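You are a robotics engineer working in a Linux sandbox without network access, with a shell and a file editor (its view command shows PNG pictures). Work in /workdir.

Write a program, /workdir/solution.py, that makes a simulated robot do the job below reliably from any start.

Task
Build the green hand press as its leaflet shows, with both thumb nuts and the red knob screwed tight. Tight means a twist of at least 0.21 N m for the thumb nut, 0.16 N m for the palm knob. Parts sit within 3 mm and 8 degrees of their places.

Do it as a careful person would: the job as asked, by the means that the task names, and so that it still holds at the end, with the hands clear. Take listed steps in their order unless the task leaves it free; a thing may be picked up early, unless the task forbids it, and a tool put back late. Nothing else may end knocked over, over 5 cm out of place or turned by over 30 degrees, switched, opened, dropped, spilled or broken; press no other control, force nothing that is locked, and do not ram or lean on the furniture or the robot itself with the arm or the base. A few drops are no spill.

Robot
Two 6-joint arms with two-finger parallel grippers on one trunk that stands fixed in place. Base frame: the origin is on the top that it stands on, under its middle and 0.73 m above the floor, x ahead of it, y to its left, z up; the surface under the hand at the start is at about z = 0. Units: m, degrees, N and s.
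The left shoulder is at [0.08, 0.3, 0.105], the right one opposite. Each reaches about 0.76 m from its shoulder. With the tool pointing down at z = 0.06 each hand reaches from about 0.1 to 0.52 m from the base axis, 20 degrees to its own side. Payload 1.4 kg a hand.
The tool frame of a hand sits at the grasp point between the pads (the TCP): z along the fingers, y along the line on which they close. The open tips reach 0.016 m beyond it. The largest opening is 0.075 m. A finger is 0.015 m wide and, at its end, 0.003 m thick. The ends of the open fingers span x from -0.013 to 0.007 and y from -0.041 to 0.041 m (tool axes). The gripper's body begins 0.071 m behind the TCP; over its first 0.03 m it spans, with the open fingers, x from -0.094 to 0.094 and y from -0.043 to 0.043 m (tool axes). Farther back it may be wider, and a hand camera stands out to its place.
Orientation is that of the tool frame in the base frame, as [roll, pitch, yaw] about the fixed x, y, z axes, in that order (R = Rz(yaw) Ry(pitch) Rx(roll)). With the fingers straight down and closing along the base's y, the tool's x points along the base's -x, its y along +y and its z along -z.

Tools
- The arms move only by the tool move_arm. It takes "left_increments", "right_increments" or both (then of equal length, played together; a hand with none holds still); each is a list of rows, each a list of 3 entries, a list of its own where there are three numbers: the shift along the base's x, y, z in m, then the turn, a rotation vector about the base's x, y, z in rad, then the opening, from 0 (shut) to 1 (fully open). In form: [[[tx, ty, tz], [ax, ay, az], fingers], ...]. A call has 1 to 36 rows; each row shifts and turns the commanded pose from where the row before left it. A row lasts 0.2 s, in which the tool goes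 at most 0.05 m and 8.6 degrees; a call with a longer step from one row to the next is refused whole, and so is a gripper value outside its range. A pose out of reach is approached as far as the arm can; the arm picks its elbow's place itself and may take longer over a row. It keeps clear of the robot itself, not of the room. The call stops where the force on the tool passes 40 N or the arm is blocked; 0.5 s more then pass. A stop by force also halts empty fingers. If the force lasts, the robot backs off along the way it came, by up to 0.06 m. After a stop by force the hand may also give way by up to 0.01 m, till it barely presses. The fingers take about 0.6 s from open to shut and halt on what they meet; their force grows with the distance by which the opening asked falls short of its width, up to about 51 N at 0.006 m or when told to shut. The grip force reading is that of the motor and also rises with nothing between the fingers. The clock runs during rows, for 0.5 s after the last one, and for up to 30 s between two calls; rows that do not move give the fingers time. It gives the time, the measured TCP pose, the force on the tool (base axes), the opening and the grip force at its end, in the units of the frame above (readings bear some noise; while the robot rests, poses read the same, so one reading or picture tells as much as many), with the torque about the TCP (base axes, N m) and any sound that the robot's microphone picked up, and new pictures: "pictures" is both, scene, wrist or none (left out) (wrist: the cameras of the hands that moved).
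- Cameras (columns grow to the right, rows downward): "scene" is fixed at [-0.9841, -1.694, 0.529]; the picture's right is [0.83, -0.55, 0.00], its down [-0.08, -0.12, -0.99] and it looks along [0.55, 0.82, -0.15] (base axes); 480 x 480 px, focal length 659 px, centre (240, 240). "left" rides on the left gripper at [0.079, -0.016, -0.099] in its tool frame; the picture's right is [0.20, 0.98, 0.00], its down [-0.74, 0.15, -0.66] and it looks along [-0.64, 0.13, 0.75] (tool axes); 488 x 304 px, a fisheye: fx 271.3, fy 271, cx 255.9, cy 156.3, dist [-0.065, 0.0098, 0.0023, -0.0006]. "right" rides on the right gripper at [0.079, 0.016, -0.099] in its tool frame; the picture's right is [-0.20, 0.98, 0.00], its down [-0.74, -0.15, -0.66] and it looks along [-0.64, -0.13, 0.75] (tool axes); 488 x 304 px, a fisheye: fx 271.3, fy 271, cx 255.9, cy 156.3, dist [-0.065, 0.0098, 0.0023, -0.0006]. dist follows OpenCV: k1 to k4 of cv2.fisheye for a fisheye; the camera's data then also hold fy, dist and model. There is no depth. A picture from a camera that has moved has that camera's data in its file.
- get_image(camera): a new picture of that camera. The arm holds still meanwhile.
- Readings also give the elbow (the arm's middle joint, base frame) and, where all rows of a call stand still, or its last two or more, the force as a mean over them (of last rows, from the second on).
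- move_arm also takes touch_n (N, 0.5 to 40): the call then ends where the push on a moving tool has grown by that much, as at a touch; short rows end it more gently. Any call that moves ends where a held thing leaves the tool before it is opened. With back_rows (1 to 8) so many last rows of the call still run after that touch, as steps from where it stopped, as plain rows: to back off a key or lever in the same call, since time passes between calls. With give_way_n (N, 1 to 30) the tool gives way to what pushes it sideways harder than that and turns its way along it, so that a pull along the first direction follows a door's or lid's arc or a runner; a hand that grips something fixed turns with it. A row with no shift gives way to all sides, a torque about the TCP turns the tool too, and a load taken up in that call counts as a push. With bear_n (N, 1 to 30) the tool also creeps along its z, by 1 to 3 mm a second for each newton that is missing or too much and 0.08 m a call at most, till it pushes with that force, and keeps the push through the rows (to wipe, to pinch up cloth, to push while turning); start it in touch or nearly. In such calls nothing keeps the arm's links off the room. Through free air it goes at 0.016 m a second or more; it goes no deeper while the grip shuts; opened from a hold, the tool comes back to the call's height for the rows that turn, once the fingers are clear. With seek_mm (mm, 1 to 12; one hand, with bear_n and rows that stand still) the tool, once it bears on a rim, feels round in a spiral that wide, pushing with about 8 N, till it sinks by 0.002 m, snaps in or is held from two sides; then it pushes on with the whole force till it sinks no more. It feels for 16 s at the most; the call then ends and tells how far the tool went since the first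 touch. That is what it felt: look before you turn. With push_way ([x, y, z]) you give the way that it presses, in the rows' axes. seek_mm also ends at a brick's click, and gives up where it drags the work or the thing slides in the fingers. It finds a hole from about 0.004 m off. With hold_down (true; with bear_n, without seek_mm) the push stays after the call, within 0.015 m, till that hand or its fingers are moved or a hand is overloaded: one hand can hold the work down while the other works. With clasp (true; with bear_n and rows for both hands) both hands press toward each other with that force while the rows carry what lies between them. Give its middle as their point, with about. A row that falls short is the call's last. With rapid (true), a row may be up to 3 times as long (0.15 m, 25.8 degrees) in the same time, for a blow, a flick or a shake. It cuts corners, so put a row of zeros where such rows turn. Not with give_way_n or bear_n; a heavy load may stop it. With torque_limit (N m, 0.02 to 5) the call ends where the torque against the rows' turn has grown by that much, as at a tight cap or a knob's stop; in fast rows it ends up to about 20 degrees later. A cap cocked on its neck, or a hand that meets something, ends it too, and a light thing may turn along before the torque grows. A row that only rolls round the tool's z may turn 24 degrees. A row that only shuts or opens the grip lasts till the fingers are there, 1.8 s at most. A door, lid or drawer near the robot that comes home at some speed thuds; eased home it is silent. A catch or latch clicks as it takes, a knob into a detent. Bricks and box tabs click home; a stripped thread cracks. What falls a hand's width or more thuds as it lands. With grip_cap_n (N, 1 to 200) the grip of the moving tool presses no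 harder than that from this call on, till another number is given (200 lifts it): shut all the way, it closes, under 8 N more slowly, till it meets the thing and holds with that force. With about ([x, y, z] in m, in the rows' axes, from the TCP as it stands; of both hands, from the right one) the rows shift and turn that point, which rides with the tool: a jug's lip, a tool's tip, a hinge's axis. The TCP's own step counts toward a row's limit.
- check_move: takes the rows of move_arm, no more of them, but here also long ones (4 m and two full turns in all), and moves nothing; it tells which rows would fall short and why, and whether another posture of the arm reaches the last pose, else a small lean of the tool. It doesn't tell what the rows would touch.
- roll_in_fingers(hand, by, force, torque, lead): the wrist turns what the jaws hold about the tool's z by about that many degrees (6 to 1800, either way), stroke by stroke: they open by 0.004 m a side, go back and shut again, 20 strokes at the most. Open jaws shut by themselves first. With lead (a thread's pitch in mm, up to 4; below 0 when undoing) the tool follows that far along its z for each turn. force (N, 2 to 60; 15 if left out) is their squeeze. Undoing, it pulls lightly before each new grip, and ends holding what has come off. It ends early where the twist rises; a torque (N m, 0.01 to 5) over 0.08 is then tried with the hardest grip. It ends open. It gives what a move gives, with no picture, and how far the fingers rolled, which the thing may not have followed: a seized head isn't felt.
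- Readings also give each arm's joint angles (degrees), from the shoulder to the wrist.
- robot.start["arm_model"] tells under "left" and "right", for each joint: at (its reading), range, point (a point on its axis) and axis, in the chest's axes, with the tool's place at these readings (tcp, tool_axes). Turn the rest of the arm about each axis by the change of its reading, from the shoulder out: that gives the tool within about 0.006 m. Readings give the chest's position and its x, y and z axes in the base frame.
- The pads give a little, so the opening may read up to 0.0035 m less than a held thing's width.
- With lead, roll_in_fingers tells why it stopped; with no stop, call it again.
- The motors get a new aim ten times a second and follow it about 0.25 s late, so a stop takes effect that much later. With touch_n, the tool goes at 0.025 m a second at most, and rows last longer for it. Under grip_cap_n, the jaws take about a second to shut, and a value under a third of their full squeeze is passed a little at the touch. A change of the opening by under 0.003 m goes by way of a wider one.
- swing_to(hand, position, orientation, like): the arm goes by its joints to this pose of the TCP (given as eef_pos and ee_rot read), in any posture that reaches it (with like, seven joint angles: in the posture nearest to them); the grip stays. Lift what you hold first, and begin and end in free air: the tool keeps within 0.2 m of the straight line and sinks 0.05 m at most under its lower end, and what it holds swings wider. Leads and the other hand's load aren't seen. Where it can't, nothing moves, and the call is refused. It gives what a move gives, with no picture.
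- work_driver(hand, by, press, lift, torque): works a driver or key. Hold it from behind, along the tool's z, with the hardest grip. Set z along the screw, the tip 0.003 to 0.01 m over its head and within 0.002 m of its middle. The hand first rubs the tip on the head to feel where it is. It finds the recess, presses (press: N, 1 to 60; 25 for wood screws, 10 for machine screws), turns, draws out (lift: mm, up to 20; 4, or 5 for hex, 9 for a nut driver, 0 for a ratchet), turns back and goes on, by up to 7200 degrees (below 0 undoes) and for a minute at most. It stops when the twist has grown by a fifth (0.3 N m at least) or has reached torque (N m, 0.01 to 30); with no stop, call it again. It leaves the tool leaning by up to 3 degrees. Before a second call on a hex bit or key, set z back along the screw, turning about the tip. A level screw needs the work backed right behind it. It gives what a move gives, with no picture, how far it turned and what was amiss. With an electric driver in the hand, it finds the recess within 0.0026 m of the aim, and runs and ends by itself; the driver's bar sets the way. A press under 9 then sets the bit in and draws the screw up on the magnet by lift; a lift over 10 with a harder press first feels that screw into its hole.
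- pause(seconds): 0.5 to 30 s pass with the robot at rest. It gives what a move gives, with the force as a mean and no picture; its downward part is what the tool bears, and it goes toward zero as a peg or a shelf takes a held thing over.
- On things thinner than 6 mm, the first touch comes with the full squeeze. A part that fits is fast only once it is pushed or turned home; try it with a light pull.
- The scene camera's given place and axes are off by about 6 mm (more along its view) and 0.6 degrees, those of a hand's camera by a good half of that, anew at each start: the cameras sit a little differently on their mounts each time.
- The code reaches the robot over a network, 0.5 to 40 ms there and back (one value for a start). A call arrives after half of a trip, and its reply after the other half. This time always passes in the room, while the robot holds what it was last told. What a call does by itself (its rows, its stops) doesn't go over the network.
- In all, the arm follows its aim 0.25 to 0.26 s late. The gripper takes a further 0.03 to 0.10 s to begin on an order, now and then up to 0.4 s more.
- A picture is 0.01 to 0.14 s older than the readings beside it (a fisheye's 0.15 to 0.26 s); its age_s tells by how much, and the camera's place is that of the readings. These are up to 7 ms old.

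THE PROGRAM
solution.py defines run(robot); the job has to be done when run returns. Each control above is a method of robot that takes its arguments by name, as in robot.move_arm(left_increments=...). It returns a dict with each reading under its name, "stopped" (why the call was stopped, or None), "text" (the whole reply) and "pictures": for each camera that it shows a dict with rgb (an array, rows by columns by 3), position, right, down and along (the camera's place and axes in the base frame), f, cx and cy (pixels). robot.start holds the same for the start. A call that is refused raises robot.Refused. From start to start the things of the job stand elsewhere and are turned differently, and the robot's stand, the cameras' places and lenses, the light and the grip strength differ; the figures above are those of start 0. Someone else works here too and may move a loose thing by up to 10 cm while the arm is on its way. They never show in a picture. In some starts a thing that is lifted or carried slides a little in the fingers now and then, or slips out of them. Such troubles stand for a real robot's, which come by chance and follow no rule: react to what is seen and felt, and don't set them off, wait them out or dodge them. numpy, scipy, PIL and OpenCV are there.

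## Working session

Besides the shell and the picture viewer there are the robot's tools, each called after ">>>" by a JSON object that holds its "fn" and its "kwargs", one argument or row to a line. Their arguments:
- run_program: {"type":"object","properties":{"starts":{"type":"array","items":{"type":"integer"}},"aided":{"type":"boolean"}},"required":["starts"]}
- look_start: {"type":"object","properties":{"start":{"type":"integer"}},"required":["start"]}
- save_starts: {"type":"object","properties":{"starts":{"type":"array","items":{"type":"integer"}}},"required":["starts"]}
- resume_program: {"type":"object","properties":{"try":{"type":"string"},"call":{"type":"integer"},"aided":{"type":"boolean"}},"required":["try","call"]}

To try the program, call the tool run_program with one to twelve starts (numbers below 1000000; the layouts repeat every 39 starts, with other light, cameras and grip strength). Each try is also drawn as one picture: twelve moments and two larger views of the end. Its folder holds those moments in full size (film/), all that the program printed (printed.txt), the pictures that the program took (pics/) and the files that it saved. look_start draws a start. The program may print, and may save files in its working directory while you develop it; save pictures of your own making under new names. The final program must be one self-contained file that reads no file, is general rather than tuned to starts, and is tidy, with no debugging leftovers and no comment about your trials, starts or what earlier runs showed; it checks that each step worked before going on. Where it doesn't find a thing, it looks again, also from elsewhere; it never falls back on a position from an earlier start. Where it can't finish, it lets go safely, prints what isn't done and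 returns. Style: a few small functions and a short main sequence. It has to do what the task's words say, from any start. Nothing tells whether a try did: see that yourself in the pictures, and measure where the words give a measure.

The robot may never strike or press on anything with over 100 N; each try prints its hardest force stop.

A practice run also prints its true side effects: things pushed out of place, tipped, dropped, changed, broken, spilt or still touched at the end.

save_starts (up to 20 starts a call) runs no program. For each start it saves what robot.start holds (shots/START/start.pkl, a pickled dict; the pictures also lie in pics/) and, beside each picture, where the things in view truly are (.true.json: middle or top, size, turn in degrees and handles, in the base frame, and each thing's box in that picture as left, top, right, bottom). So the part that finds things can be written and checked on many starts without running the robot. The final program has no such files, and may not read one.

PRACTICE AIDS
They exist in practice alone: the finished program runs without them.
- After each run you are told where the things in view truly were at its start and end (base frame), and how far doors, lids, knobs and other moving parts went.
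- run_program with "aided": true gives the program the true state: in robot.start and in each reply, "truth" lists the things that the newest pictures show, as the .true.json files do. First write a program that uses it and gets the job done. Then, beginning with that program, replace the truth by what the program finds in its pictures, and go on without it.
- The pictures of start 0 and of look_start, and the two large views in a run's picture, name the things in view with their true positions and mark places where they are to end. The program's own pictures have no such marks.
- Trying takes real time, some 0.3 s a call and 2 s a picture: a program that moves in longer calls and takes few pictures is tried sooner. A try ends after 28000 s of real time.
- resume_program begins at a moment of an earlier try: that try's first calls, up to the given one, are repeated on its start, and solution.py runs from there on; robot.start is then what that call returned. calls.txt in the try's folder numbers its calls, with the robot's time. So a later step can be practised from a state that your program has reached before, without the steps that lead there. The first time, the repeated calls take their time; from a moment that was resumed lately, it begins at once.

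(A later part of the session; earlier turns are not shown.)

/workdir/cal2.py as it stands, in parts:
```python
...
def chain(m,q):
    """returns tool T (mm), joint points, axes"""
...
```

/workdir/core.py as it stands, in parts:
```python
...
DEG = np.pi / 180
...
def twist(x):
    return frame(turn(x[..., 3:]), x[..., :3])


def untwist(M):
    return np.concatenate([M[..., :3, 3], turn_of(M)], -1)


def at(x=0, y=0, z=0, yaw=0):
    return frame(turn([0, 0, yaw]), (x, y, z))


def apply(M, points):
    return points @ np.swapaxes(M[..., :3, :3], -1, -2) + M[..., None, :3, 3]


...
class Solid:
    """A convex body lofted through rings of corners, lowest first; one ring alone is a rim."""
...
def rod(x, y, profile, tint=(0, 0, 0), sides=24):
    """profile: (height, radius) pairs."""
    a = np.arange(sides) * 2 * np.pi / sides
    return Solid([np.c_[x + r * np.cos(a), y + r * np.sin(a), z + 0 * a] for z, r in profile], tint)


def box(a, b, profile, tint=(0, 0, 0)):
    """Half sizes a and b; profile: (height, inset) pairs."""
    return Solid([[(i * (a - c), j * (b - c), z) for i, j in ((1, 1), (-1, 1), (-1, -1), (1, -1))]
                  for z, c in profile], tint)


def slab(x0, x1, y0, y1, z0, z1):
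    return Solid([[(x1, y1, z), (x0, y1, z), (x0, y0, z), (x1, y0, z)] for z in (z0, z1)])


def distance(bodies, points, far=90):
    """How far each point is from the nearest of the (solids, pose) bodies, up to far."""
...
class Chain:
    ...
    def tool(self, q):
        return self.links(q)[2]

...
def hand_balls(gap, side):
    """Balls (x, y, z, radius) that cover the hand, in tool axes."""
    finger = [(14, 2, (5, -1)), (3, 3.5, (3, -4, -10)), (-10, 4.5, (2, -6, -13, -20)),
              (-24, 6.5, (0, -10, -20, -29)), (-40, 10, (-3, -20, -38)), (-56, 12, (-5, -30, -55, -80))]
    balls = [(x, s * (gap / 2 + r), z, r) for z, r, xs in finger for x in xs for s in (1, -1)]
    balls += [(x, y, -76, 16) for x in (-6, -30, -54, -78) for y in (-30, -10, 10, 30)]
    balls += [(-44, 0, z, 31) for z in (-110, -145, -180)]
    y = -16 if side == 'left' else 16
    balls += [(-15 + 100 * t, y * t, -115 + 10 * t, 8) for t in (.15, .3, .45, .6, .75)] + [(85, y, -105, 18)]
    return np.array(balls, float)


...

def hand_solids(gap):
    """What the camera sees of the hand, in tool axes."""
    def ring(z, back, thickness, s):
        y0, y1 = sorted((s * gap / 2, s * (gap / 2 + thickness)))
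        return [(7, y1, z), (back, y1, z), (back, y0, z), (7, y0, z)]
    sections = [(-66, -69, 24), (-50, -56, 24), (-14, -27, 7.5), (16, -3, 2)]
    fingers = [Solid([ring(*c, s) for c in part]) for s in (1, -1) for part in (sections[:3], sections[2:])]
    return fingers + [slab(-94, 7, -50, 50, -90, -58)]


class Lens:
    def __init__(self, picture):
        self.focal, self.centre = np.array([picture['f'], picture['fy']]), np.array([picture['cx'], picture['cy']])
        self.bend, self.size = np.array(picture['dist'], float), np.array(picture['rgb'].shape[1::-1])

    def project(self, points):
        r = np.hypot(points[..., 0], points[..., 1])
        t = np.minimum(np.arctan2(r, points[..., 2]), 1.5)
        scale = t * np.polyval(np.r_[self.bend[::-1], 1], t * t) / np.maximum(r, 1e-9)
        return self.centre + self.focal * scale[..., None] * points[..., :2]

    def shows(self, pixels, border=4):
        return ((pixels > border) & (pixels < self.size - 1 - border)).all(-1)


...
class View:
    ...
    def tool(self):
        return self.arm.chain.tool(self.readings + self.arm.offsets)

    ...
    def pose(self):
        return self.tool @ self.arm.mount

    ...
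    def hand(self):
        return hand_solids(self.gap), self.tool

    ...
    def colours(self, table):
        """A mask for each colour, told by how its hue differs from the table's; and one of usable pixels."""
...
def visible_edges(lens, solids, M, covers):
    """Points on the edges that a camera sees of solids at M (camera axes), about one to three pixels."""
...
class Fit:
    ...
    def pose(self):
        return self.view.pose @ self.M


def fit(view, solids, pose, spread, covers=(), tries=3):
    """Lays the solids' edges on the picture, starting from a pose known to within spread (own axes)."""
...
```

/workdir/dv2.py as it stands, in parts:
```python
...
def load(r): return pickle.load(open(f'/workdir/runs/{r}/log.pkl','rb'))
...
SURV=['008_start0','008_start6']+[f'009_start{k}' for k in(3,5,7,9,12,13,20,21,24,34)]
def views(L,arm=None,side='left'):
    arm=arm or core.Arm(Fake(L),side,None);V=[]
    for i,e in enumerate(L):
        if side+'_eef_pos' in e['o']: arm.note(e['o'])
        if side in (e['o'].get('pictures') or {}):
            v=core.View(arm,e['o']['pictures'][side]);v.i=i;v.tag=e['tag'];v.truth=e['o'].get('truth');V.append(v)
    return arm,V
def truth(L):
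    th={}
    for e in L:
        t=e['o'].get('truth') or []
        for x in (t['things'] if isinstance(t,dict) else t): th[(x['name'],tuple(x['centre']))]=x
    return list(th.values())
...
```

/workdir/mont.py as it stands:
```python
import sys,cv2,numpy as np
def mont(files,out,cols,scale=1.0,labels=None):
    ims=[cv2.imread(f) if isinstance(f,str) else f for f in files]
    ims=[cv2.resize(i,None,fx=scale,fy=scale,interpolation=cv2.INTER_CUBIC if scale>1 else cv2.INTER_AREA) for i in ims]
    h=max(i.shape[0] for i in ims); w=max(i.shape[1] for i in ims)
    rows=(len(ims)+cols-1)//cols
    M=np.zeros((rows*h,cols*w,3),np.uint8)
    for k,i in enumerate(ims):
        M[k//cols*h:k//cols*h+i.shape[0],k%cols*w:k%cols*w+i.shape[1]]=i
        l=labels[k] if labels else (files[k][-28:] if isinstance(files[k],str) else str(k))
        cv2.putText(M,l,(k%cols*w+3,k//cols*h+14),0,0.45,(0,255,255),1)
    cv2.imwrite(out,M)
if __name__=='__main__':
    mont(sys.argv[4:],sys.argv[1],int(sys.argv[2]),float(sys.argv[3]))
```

View /workdir/tmp/m1.png

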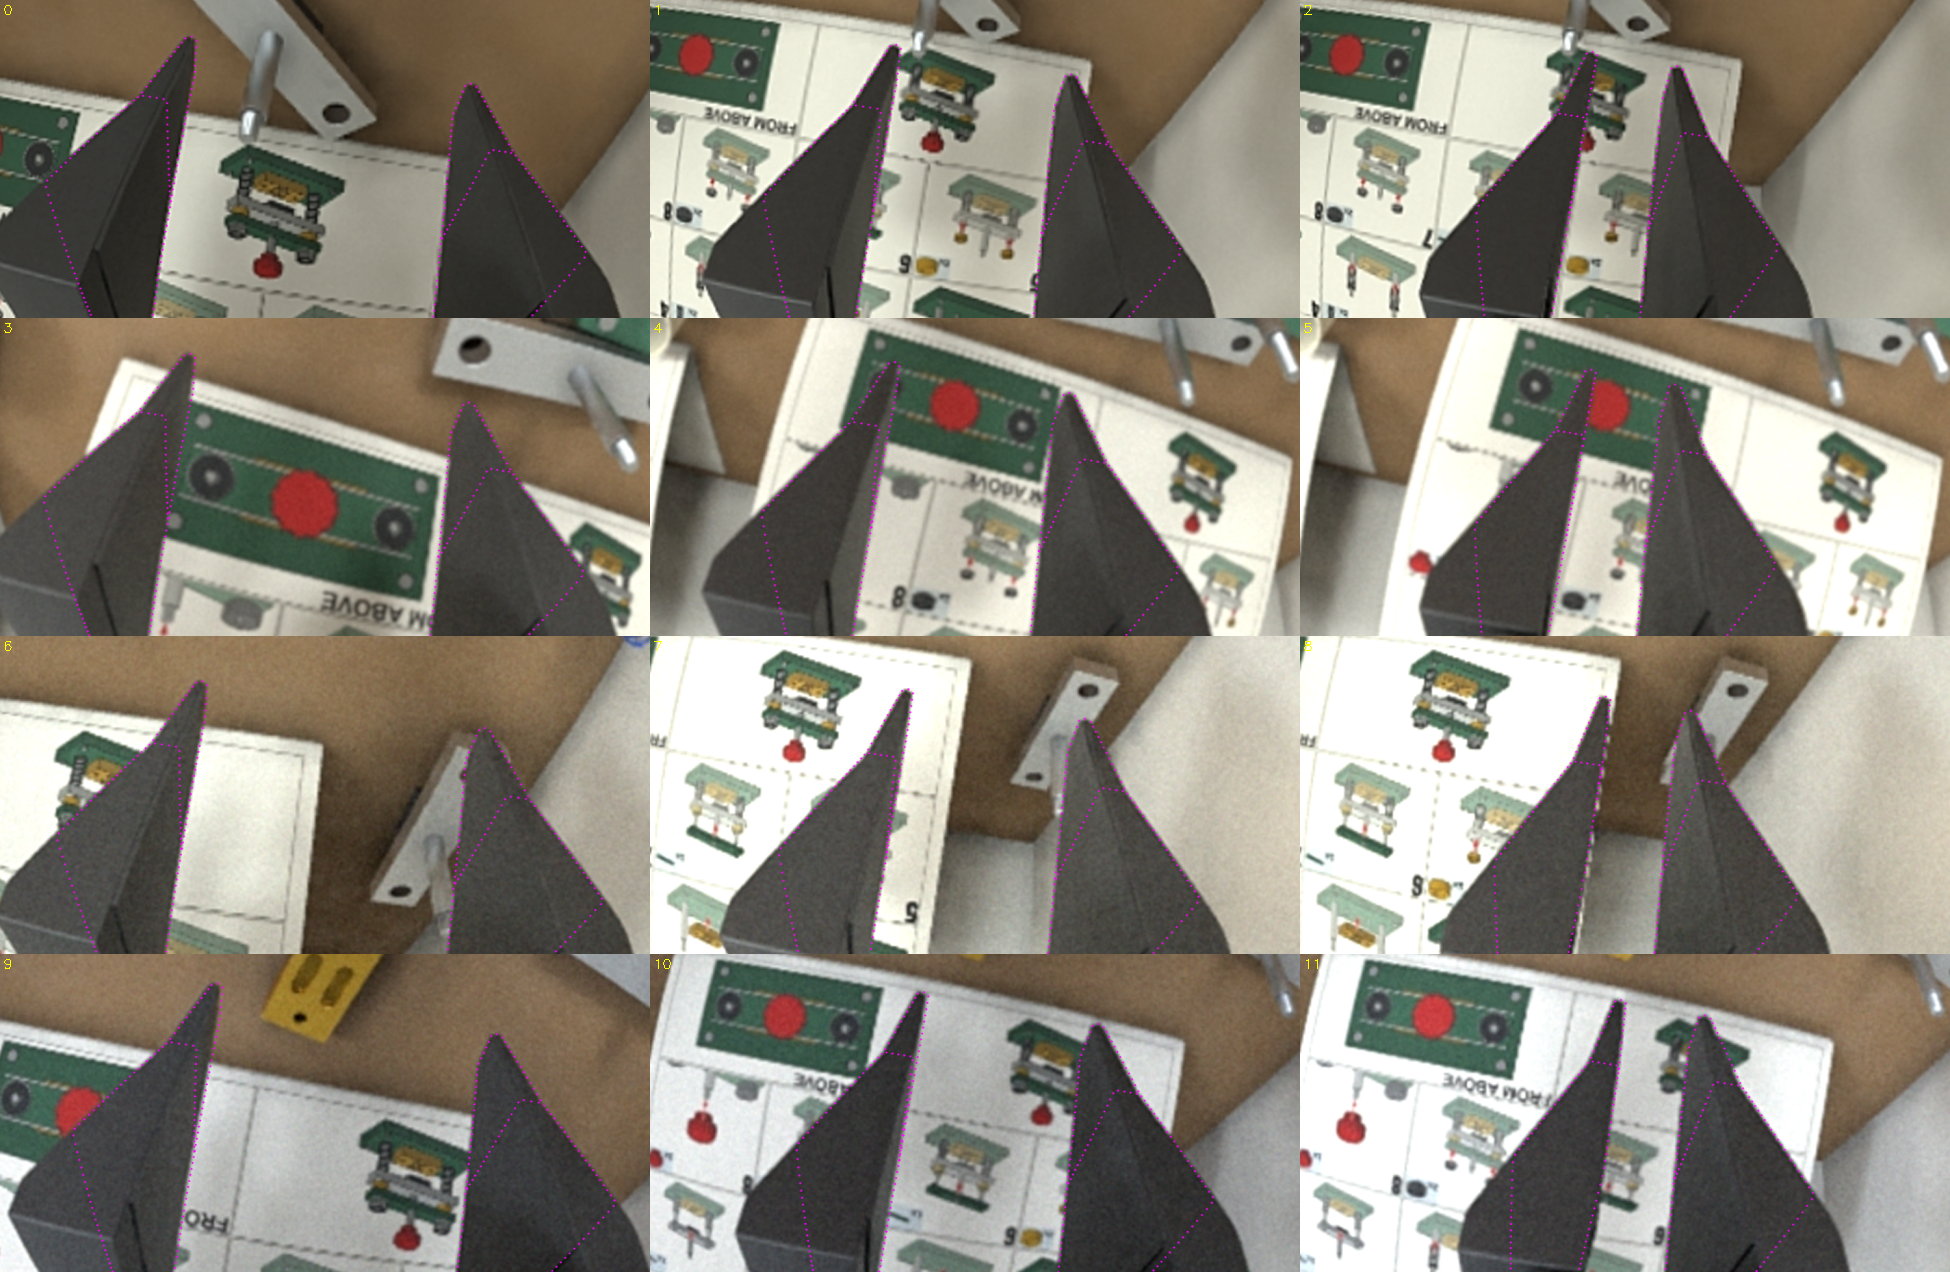

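```bash
cd /workdir && python3 - <<'EOF'
s=open('src/30_view.py').read()
i=s.index('def hand_solids');j=s.index('class Lens')
s=s[:i]+'''FINGER = [(-42, -55, 2.8, 19.2), (-11.5, -29.5, 1, 7.6), (16, -5.4, 0.1, 2.7)]   # z, back edge, inner and outer face


def fingers(gap, sections=FINGER):
    def ring(side, z, back, inner, outer):
        y0, y1 = sorted((side * (gap / 2 + inner), side * (gap / 2 + outer)))
        return [(7.3, y1, z), (back, y1, z), (back, y0, z), (7.3, y0, z)]
    return [Solid([ring(side, *c) for c in sections], (-.4, -.4, -.4)) for side in (1, -1)]


def palm(gap):
    return fingers(gap, [(-66, -75, 2.8, 25), FINGER[0]]) + [slab(-94, 9, -50, 50, -90, -57)]


'''+s[j:]
s=s.replace("return hand_solids(self.gap), self.tool","return fingers(self.gap, FINGER[::2]) + palm(self.gap), self.tool")
open('src/30_view.py','w').write(s)
s=open('src/20_kin.py').read()
i=s.index('    finger = [');j=s.index('    balls = [(x, s')
s=s[:i]+'''    finger = [(14.3, 1.7, (5.5, 0.5, -5)), (5, 3, (4, -4, -12)), (-6, 4, (3, -5, -13, -21)), (-18, 5.5, (2, -9, -20, -31)),
              (-32, 8.5, (-1, -14, -27, -40)), (-53, 12, (-4, -24, -44, -64, -80))]
'''+s[j:]
open('src/20_kin.py','w').write(s)
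EOF
cat > src/40_parts.py <<'EOF'

# ---------------------------------------------------------------- the kit

TINTS = dict(green=(-1, 1, 0), yellow=(0, 1, -1), blue=(-1, 0, 1), red=(1, -1, 0), black=(-1, 0, .5), steel=(0, 0, 0))


@dataclass(eq=False)
class Kind:
    """A sort of part. Its origin is the middle of its underside, and its length runs along x."""
    name: str
    colour: str
    level: float        # the height at which its outline shows from above
    solids: list
    round: bool = False

    def __post_init__(self):
        self.solids[0].tint = TINTS[self.colour]


def rims(z, *holes):
    return [rod(x, 0, [(z, r)]) for x, r in holes]


BASE = Kind('base', 'green', 17, [box(79.6, 39.5, [(0, 1.7), (1.7, 0), (16.7, 0), (18.4, 1.7)])]
            + [rod(x, y, [(18.4, 5.3), (20.85, 5.3)], (1, -1, 0), 6) for x in (-68, 68) for y in (-30.1, 30.1)]
            + [rod(x, 0, [(18.4, 3), (23, 3), (29, 1.8)]) for x in (-25, 25)]
            + [rod(x, 0, [(18.4, 7), (94.6, 7), (96, 5.6)]) for x in (-55, 55)]
            + [rod(x, 0, [(96, 3.85), (119.6, 3.85), (121, 2.45)]) for x in (-55, 55)])
DIE = Kind('die', 'yellow', 14, [box(34, 18, [(0, 0), (16, 0)])] + rims(16, (-25, 3.4), (25, 3.4)))
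SPRING = Kind('spring', 'blue', 25, [rod(0, 0, [(0, 9.4), (50, 9.4)])] + rims(50, (0, 7.5)), True)
RAM = Kind('ram', 'steel', 24, [box(70, 16, [(10, 0), (24, 0)]), box(24, 14, [(0, 0), (10, 0)]),
                                rod(0, 0, [(24, 6), (76.5, 6), (77.5, 5)]), rod(0, 0, [(77.5, 3.87), (88, 3.87), (89, 2.9)])]
           + rims(24, (-55, 7.35), (55, 7.35)))
COLLAR = Kind('collar', 'yellow', 10, [rod(0, 0, [(0, 12), (12, 12)])] + rims(12, (0, 7.6)), True)
BRIDGE = Kind('bridge', 'green', 11, [box(70, 14, [(0, 0), (12, 0)])] + rims(12, (-55, 4.5), (0, 6.75), (55, 4.5)))
NUT = Kind('thumb nut', 'black', 10, [rod(0, 0, [(0, 13.8), (14, 13.8)])] + rims(14, (0, 4.3)), True)
KNOB = Kind('knob', 'red', 20, [rod(0, 0, [(12, 19.5), (24, 19.5), (27, 16), (29, 8)]), rod(0, 0, [(0, 12), (12, 12)])], True)


@dataclass(eq=False)
class Part:
    kind: Kind
    pose: np.ndarray

    @property
    def body(self):
        return self.kind.solids, self.pose


# ---------------------------------------------------------------- finding things on the table

TABLE = np.array([(-20, -320), (740, 900)])     # the corners of the region that is searched
CELL = 2.5


def grid(corners, z, cell=CELL):
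    x, y = np.meshgrid(*(np.arange(a, b, cell) for a, b in np.transpose(corners)), indexing='ij')
    return np.stack([x, y, z + 0 * x], -1)


def from_above(views, table, points, *colours):
    """For each colour, the share of the views that show it at each point; and where any view shows the point."""
    counts = 0
    for view in views:
        masks, pixels = view.colours(table), np.float32(view.pixels(points))
        layers = np.float32(np.stack([masks[c] & masks['usable'] for c in ('usable',) + colours], -1))
        sharpness = (300 / norm(points - view.pose[:3, 3], axis=-1, keepdims=True)) ** 3
        counts = counts + cv2.remap(layers, pixels, None, cv2.INTER_LINEAR) * sharpness
    return *np.moveaxis(counts[..., 1:] / (counts[..., :1] + 1e-6), -1, 0), counts[..., 0] > 0.02


def stencils(kind, pose):
    """The cells that the part's body covers from above, and a band round them."""
    size = int(norm(kind.solids[0].corners[:, :2], axis=1).max() / CELL) + 6
    body = np.zeros((2 * size + 1, 2 * size + 1), np.uint8)

    def draw(solid, value):
        cells = apply(pose, solid.corners)[:, 1::-1] / CELL + size
        cv2.fillConvexPoly(body, cv2.convexHull(np.int32(cells * 16)), value, shift=4)
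    draw(kind.solids[0], 1)
    away = cv2.distanceTransform(1 - body, cv2.DIST_L2, 5) * CELL
    core, band = cv2.distanceTransform(body, cv2.DIST_L2, 5) > 1, (away > 3) & (away < 11)
    for solid in kind.solids:
        if solid.rim and kind is not SPRING:
            draw(solid, 0)
    core = core & (body > 0)
    return np.float32(core / core.sum()), np.float32(band / band.sum())


def candidates(kind, views, table, corners=TABLE, least=0.5):
    """Places where something of the kind's colour and outline lies on bare table, best first."""
    points = grid(corners, kind.level)
    own, bare, seen = from_above(views, table, points, kind.colour, 'table')
    inside, outside = np.float32((2 * own - 1) * seen), np.float32((bare - own) * seen)
    yaws = [0] if kind.round else np.arange(0, 180, 5) * DEG
    scores = np.array([sum(cv2.filter2D(evidence, -1, stencil, borderType=cv2.BORDER_CONSTANT) / 2
                           for evidence, stencil in zip((inside, outside), stencils(kind, at(yaw=yaw)))) for yaw in yaws])
    best, found = scores.max(0), []
    while best.max() > least:
        i, j = np.unravel_index(best.argmax(), best.shape)
        found.append((best[i, j], at(*points[i, j, :2], 0, yaws[scores[:, i, j].argmax()])))
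        best[distance([(kind.solids[:1], found[-1][1])], points) < 12] = 0
    return found


def table_colour(views):
    """The hue of the table, as the logarithms of red over green and green over blue."""
    points = grid([(150, 0), (450, 400)], 0, 6)
    rgb = np.concatenate([cv2.remap(v.image, np.float32(v.pixels(points)), None, cv2.INTER_NEAREST) for v in views])
    hues = -np.diff(np.log(rgb + 4), axis=-1).reshape(-1, 2)
    return np.median(hues[(hues > 0.1).all(1)], axis=0)


# ---------------------------------------------------------------- calibration

def calibrate(arm, finger_fits, base_fits):
    """Sets the arm's joint offsets and its camera's mount so that the fits agree; returns the base's pose."""
    def scales(fits, jitter):
        spreads = [inv(f.firmness + 1e-3 * np.eye(6)) + np.diag(np.square(jitter)) for f in fits]
        return inv(np.linalg.cholesky(spreads)), inv([f.M for f in fits])

    hand_scales, hands = scales(finger_fits, [.2, .2, .2, .003, .003, .003])
    base_scales, bases = scales(base_fits, [.8, .8, .8, .004, .004, .004])
    readings, first = np.array([f.view.readings for f in base_fits]), base_fits[0].pose
    spread = np.array([2.5 * DEG] * 6 + [3.5] * 3 + [0.5 * DEG] * 3 + [100, 100, 1])

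    def unpack(x):
        x = x * spread
        yaw = np.arctan2(first[1, 0], first[0, 0]) + x[14]
        return x[:6], arm.given_mount @ twist(x[6:12]), at(*first[:2, 3] + x[12:14], 0, yaw)

    def misses(x):
        offsets, mount, base = unpack(x)
        cameras = arm.chain.tool(readings + offsets) @ mount
        return np.r_[x, (hand_scales @ untwist(hands @ inv(mount))[..., None]).ravel(),
                     (base_scales @ untwist(bases @ inv(cameras) @ base)[..., None]).ravel()]

    x = least_squares(misses, np.zeros(15), loss='soft_l1').x
    arm.offsets, arm.mount, base = unpack(least_squares(misses, x, loss='cauchy', f_scale=2).x)
    return base

EOF
cat src/[1-8]*.py > core.py; export OMP_NUM_THREADS=1
cat >> dv2.py <<'EOF'
def draw(f,solids=None,covers=(),z=4,pad=12,crop=True,M=None):
    v=f.view;M=f.M if M is None else M
    e=core.visible_edges(v.lens,solids,M,[(o,core.inv(v.pose)@N,1.5) for o,N in covers]);uv=v.lens.project(core.apply(M,e[0]))
    im=cv2.resize(cv2.convertScaleAbs(v.rgb[:,:,::-1],alpha=1.3),None,fx=z,fy=z,interpolation=cv2.INTER_CUBIC)
    for p in uv: cv2.circle(im,tuple(((p+.5)*z*16-8).astype(int)),16,(255,0,255),-1,cv2.LINE_AA,4)
    if not crop or not len(uv): return im
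    a=np.maximum(uv.min(0)-pad,0).astype(int)*z;b=(uv.max(0)+pad).astype(int)*z
    return im[a[1]:b[1],a[0]:b[0]]
def sh(M):
    return np.r_[M[:3,3],core.Rotation.from_matrix(M[:3,:3]).as_euler('xyz',degrees=True)]
NAMES={'die':'brass die','ram':'press ram','bridge':'press bridge','spring':'return spring','collar':'stop collar','thumb nut':'thumb nut','knob':'palm knob'}
EOF
cat > det1.py <<'EOF'
from dv2 import *
from core import *
import time,sys
OUT={}
for r in SURV:
    t0=time.time();L=load(r);arm,V=views(L);tr=truth(L)
    FF=[]
    for v in V[:3]:
        f=fit(v,fingers(v.gap),v.pose@(FF[-1].M if FF else inv(arm.mount)),[4,4,4,.01,.01,.01],[(palm(v.gap),v.tool)],tries=6);FF.append(f)
    print(r,'fingers',[round(float(f.quality),2) for f in FF],[untwist(arm.mount@f.M)[:3] for f in FF])
    arm.mount=inv(max(FF,key=lambda f:f.quality).M)
    S=V[4:];table=table_colour(S)
    c=candidates(BASE,S,table,least=.1);base=c[0][1];print(' base',[round(float(s),2) for s,p in c[:3]],sh(base))
    BF=[]
    for v in S:
        c=candidates(BASE,[v],table,base[:2,3]+[[-130],[130]],.25)
        if c:
            g=c[0][1]
            if g[:3,0]@base[:3,0]<0: g=g@at(yaw=np.pi)
            f=fit(v,BASE.solids,g,[15,15,15,.06,.06,.06],[v.hand],tries=5);print('   ',round(c[0][0],2),round(f.quality,2),int(f.size),sh(f.pose))
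            if f.quality>.5 and f.size>80: BF.append(f)
    if BF:
        base=calibrate(arm,FF,BF);print(' cal',arm.offsets/DEG,sh(base),time.time()-t0)
        print(np.array([sh(inv(base)@f.pose) for f in BF]))
    OUT[r]=(arm.offsets,arm.mount,base,table)
pickle.dump(OUT,open('tmp/cals.pkl','wb'))
EOF
time python3 det1.py
```

```text
008_start0 fingers [0.74, 0.81, 0.8] [array([-3.47, -1.5 ,  2.23]), array([-4.14, -1.58,  3.23]), array([-5.17, -1.39,  4.98])]
 base [0.57, 0.27, 0.19] [335. 210.   0.   0.   0.  90.]
    0.83 0.84 180 [352.72 209.49  -0.75   0.59  -1.67  91.24]
    0.84 0.81 242 [342.11 209.79  -4.56   2.69  -2.24  90.42]
    0.84 0.79 247 [337.55 189.6   -8.26   3.32  -0.21  90.28]
 cal [ 0.07  1.29 -1.63 -2.32 -0.69 -1.01] [364.03 185.35   0.     0.     0.    89.77] 4.355056524276733
[[-0.25 -1.71  1.24 -0.01  0.5   0.21]
 [-0.22  2.04  0.79  0.51  0.52 -0.21]
 [ 0.28  0.43 -0.4   0.38 -0.11 -0.34]]
008_start6 fingers [0.58, 0.72, 0.71] [array([-4.01, -1.18,  2.47]), array([-4.49, -0.98,  3.14]), array([-5.23, -0.95,  4.45])]
 base [0.65, 0.32, 0.21] [355. 490.   0.   0.   0.  90.]
    0.73 0.72 220 [351.17 488.91   8.22  -0.83  -1.48  89.33]
    0.66 0.69 242 [356.64 487.77   4.74  -1.35  -1.1   88.61]
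 cal [-0.03 -0.57  0.51  2.32 -1.38  2.4 ] [335.04 485.82   0.     0.     0.    90.51] 3.7336957454681396
[[-0.18  0.26  0.31  0.09 -0.04 -0.  ]
 [ 0.22 -0.2  -0.32 -0.13  0.01 -0.01]]
009_start3 fingers [0.71, 0.69, 0.71] [array([ 3.66, -1.33, -6.43]), array([ 2.99, -1.37, -5.59]), array([ 2.31, -1.24, -4.4 ])]
 base [0.59, 0.27, 0.18] [347.5 185.    0.    0.    0.   85. ]
    0.76 0.84 159 [368.69 210.5   12.34  -0.86  -4.84  86.31]
    0.65 0.79 187 [357.09 176.58   2.52   0.6   -0.7   83.75]
    0.27 0.3 130 [319.97 142.72   2.73  -3.69  -1.33  -3.76]
    0.84 0.82 239 [347.19 190.58  -3.18   0.43  -2.03  84.4 ]
 cal [ 0.09  0.83 -0.65 -1.32 -0.53  6.23] [359.86 182.01   0.     0.     0.    90.69] 3.172070026397705
[[ 0.33 -1.    1.69 -0.15  0.69  0.15]
 [-0.49  5.24  1.84  0.34  0.52 -0.49]
 [ 0.07 -0.06  0.16  0.43 -0.13 -0.2 ]]
009_start5 fingers [0.65, 0.79, 0.88] [array([-3.34,  2.13, -0.11]), array([-3.78,  2.  ,  0.53]), array([-4.24,  2.08,  1.48])]
 base [0.59, 0.28, 0.13] [350. 130.   0.   0.   0.  90.]
    0.87 0.81 210 [352.2  143.37   3.87  -0.56  -2.02  86.77]
    0.45 0.45 147 [352.21 135.65  -6.48  -1.9    1.15  85.13]
    0.49 0.76 138 [356.23 129.15   5.51  -3.18   1.82  87.02]
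    0.62 0.82 147 [343.05 134.16   0.02  -0.47  -0.32  85.64]
 cal [ 0.02  0.78 -0.42 -0.21  0.52  3.76] [351.6  134.27   0.     0.     0.    89.86] 2.949037551879883
[[ 0.02 -0.12  0.56 -0.34  0.06  0.16]
 [ 0.06 -0.14  0.18 -0.1   0.94 -0.04]
 [-0.04  0.15 -0.89  0.18  0.15 -0.17]]
009_start7 fingers [0.31, 0.37, 0.58] [array([-0.97,  0.39,  7.81]), array([-3.53,  0.62, 12.13]), array([ 1.45, -2.62,  4.47])]
 base [0.65, 0.33, 0.13] [350.  182.5   0.    0.    0.   95. ]
    0.88 0.79 202 [350.38 180.59   6.07  -1.35   2.92  93.21]
    0.68 0.75 225 [339.53 194.65   5.77   0.2    0.76  92.97]
    0.76 0.69 217 [351.08 183.46   7.15  -0.39   0.8   92.88]
 cal [-0.02  1.43  0.93 -0.85 -0.   -3.09] [349.17 188.18   0.     0.     0.    90.42] 2.800501823425293
[[ 0.32 -0.1   1.22  0.06  0.4   0.1 ]
 [-0.25  5.25  1.96 -0.05  0.2  -0.19]
 [ 0.07 -0.73 -0.57  0.29 -1.21  0.04]]
009_start9 fingers [0.58, 0.65, 0.65] [array([-0.88,  0.95,  2.61]), array([-1.37,  0.76,  3.08]), array([-2.19,  0.85,  5.37])]
 base [0.66, 0.35, 0.14] [295.  127.5   0.    0.    0.   90. ]
    0.89 0.77 208 [293.77 135.99  -2.4    2.02   0.21  90.11]
    0.68 0.64 182 [282.43 132.27  -4.48   3.65   1.77  90.08]
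    0.3 0.82 98 [299.55 125.14   8.08   0.57   2.48  90.43]
    0.61 0.81 141 [294.23 122.95   7.04   1.03   2.96  89.17]
 cal [-0.04 -0.33  0.32 -0.7   2.93 -0.26] [303.58 142.75   0.     0.     0.    90.76] 3.7180864810943604
[[ 0.35 -4.62  2.4  -0.08 -0.39  0.05]
 [-0.22  2.48  0.38  0.29  0.4  -0.15]
 [-0.04  0.   -0.51 -0.19 -1.17 -0.05]
 [-0.14 -0.25  0.97 -0.07 -0.26 -0.1 ]]
009_start12 fingers [0.59, 0.73, 0.78] [array([-0.75, -2.18, -2.93]), array([-1.14, -2.34, -2.37]), array([-2.7 , -1.98,  0.13])]
 base [0.58, 0.45, 0.16] [310. 120.   0.   0.   0.  85.]
    0.85 0.77 204 [300.55 104.34  10.65  -2.2    4.03  90.57]
    0.59 0.73 177 [290.29 108.63   8.44  -0.09   5.31  90.83]
    0.35 0.79 114 [309.04 128.12  12.17  -4.08   3.23  90.65]
    0.57 0.82 138 [312.09 117.21  18.87  -4.33   3.78  89.64]
 cal [-0.05 -0.25  1.07  3.92  2.17 -1.05] [280.58 141.64   0.     0.     0.    90.22] 4.321758270263672
[[ 0.41 -5.72  2.42 -0.48 -0.89 -0.  ]
 [-0.39  0.03 -0.39  0.61  0.5   0.15]
 [ 0.12  0.67 -0.27  0.07  0.1  -0.02]
 [-0.1  -0.3   0.49 -0.03 -0.03 -0.19]]
009_start13 fingers [0.31, 0.38, 0.63] [array([ 1.5 , -1.47,  2.88]), array([ 0.28, -2.22,  4.78]), array([ 4.26, -4.86, -1.28])]
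 base [0.72, 0.34, 0.17] [357.5 132.5   0.    0.    0.   90. ]
    0.87 0.8 211 [355.88 120.74  13.7   -2.43   2.67  90.18]
    0.43 0.75 134 [349.56 119.81   9.39  -2.45   2.2   89.47]
    0.32 0.9 97 [356.26 136.33   9.14  -3.47   0.92  89.59]
    0.53 0.84 134 [356.35 129.81  13.92  -3.04   0.77  89.22]
 cal [-0.01 -0.93  2.64  1.5  -0.19  0.42] [332.54 139.3    0.     0.     0.    90.22] 4.1650390625
[[ 0.53 -0.54  3.18  0.41  1.13  0.11]
 [-1.02  1.46  0.59 -0.89  0.27  0.05]
 [ 1.78  0.29  2.34  0.22  0.   -0.22]
 [-4.79  0.39  2.41  0.17 -0.31 -0.14]]
009_start20 fingers [0.57, 0.73, 0.75] [array([-0.54, -0.5 , -5.04]), array([-0.88, -0.49, -4.46]), array([-2.87, -0.07, -0.71])]
 base [0.63, 0.35, 0.15] [295.  132.5   0.    0.    0.   90. ]
    0.89 0.76 209 [295.5  142.48  -0.22   1.23   0.06  89.8 ]
    0.71 0.67 195 [285.23 137.75  -1.     2.96   1.02  89.46]
    0.32 0.8 102 [298.31 129.9    6.93   0.85   2.72  89.96]
    0.64 0.7 151 [292.73 126.64   8.23  -1.33   1.32  88.63]
 cal [-0.01  0.15 -0.33 -0.45  1.97  0.2 ] [304.23 141.96   0.     0.     0.    90.29] 4.160163164138794
[[ 0.38 -1.82  0.22  0.08  0.06 -0.01]
 [-0.78  1.92  0.62  0.27  0.37 -0.19]
 [-0.31  0.53 -2.01  0.28 -0.14  0.04]
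 [-0.19 -0.    1.36 -2.27 -1.14 -0.31]]
009_start21 fingers [0.67, 0.72, 0.66] [array([ 1.15, -3.06, -0.48]), array([ 0.69, -3.02,  0.75]), array([-0.69, -2.78,  3.36])]
 base [0.7, 0.37, 0.15] [345.  187.5   0.    0.    0.   90. ]
    0.85 0.81 184 [352.19 196.22   0.43   0.5   -1.16  89.15]
    0.81 0.79 228 [345.84 188.29  -2.94   1.4   -0.26  88.83]
    0.25 0.35 129 [309.57 142.85  -3.67   3.45  -0.3  178.62]
    0.78 0.8 224 [345.16 185.36  -3.05   0.97   0.05  88.41]
 cal [ 0.02  0.62 -0.81 -0.67  0.47  1.21] [355.67 187.05   0.     0.     0.    90.19] 3.5154988765716553
[[ 0.09 -0.76  1.3   0.09  0.21  0.04]
 [-0.29  2.62  0.7   0.31  0.2   0.11]
 [ 0.2  -0.05 -0.34  0.16 -0.19 -0.18]]
009_start24 fingers [0.67, 0.75, 0.67] [array([-0.64,  5.9 ,  2.27]), array([-0.96,  6.12,  2.9 ]), array([-1.14,  6.09,  3.24])]
 base [0.62, 0.29, 0.11] [347.5 300.    0.    0.    0.   90. ]
    0.27 0.45 80 [386.41 340.91  -4.1   -0.21  -1.77  -2.3 ]
    0.29 0.73 72 [347.08 300.71  -1.7    1.59  -2.82  88.56]
    0.45 0.82 98 [356.99 303.6    6.44  -0.3   -2.33  89.82]
    0.7 0.66 230 [349.35 293.03  -0.58   1.48  -1.12  88.26]
    0.59 0.82 162 [347.87 288.    -3.7    1.38  -0.58  88.58]
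 cal [ 0.06  0.85 -1.2  -1.11 -0.22  1.39] [359.56 285.86   0.     0.     0.    90.17] 3.9550440311431885
[[ 0.37 -0.56  2.23 -0.51  0.06  0.43]
 [-0.75  4.39  1.58  0.26  0.18 -0.44]
 [-0.33 -0.27  1.31  0.19 -0.29 -0.15]]
009_start34 fingers [0.7, 0.68, 0.73] [array([-4.15, -1.01,  1.83]), array([-4.54, -0.97,  2.45]), array([-4.85, -1.  ,  2.95])]
 base [0.61, 0.33, 0.17] [352.5 395.    0.    0.    0.   90. ]
    0.6 0.79 149 [345.72 394.89   6.88   0.86  -2.54  87.77]
    0.62 0.82 173 [353.87 389.89   9.17   0.72  -1.89  86.61]
    0.57 0.65 137 [365.79 368.83   2.34  -0.14   1.    86.25]
    0.31 0.18 96 [384.85 335.28   2.73  -0.75   2.47 164.2 ]
 cal [ 0.02 -0.5   1.33  0.48 -0.31  3.65] [342.49 386.87   0.     0.     0.    89.53] 3.754814624786377
[[ 1.04 -0.36 -0.46 -0.36 -0.22 -0.16]
 [-0.73 -0.27  2.14  0.27 -0.14  0.03]
 [-1.73  1.74 -0.07  0.45  0.33  0.59]]
real	0m45.151s
user	0m45.002s
sys	0m0.308s
```

```bash
cd /workdir; ls; ls src dev runs; wc -l src/*
```

```text
__pycache__
build.sh
cal1.py
cal2.py
cal3.py
col.py
core.py
det1.py
dev
dev_head.py
dv.py
dv2.py
ef.py
far.py
fb2.py
fb3.py
fing2.py
fingers.py
fitbase.py
kin.py
lag.py
lay.py
mont.py
parts.py
pics
runs
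shots
solution.py
src
start0
surv0.py
t1.py
tmp
tri.py
v1.py
dev:
log.py
survey.py

runs:
002_start1
004_start0
005_start0
006_start4
007_start0
007_start39
007_start78
008_start0
008_start6
009_start12
009_start13
009_start20
009_start21
009_start24
009_start3
009_start34
009_start5
009_start7
009_start9

src:
10_geom.py
20_kin.py
30_view.py
40_parts.py
50_arm.py
  120 src/10_geom.py
   78 src/20_kin.py
  168 src/30_view.py
  141 src/40_parts.py
  141 src/50_arm.py
  648 total
```

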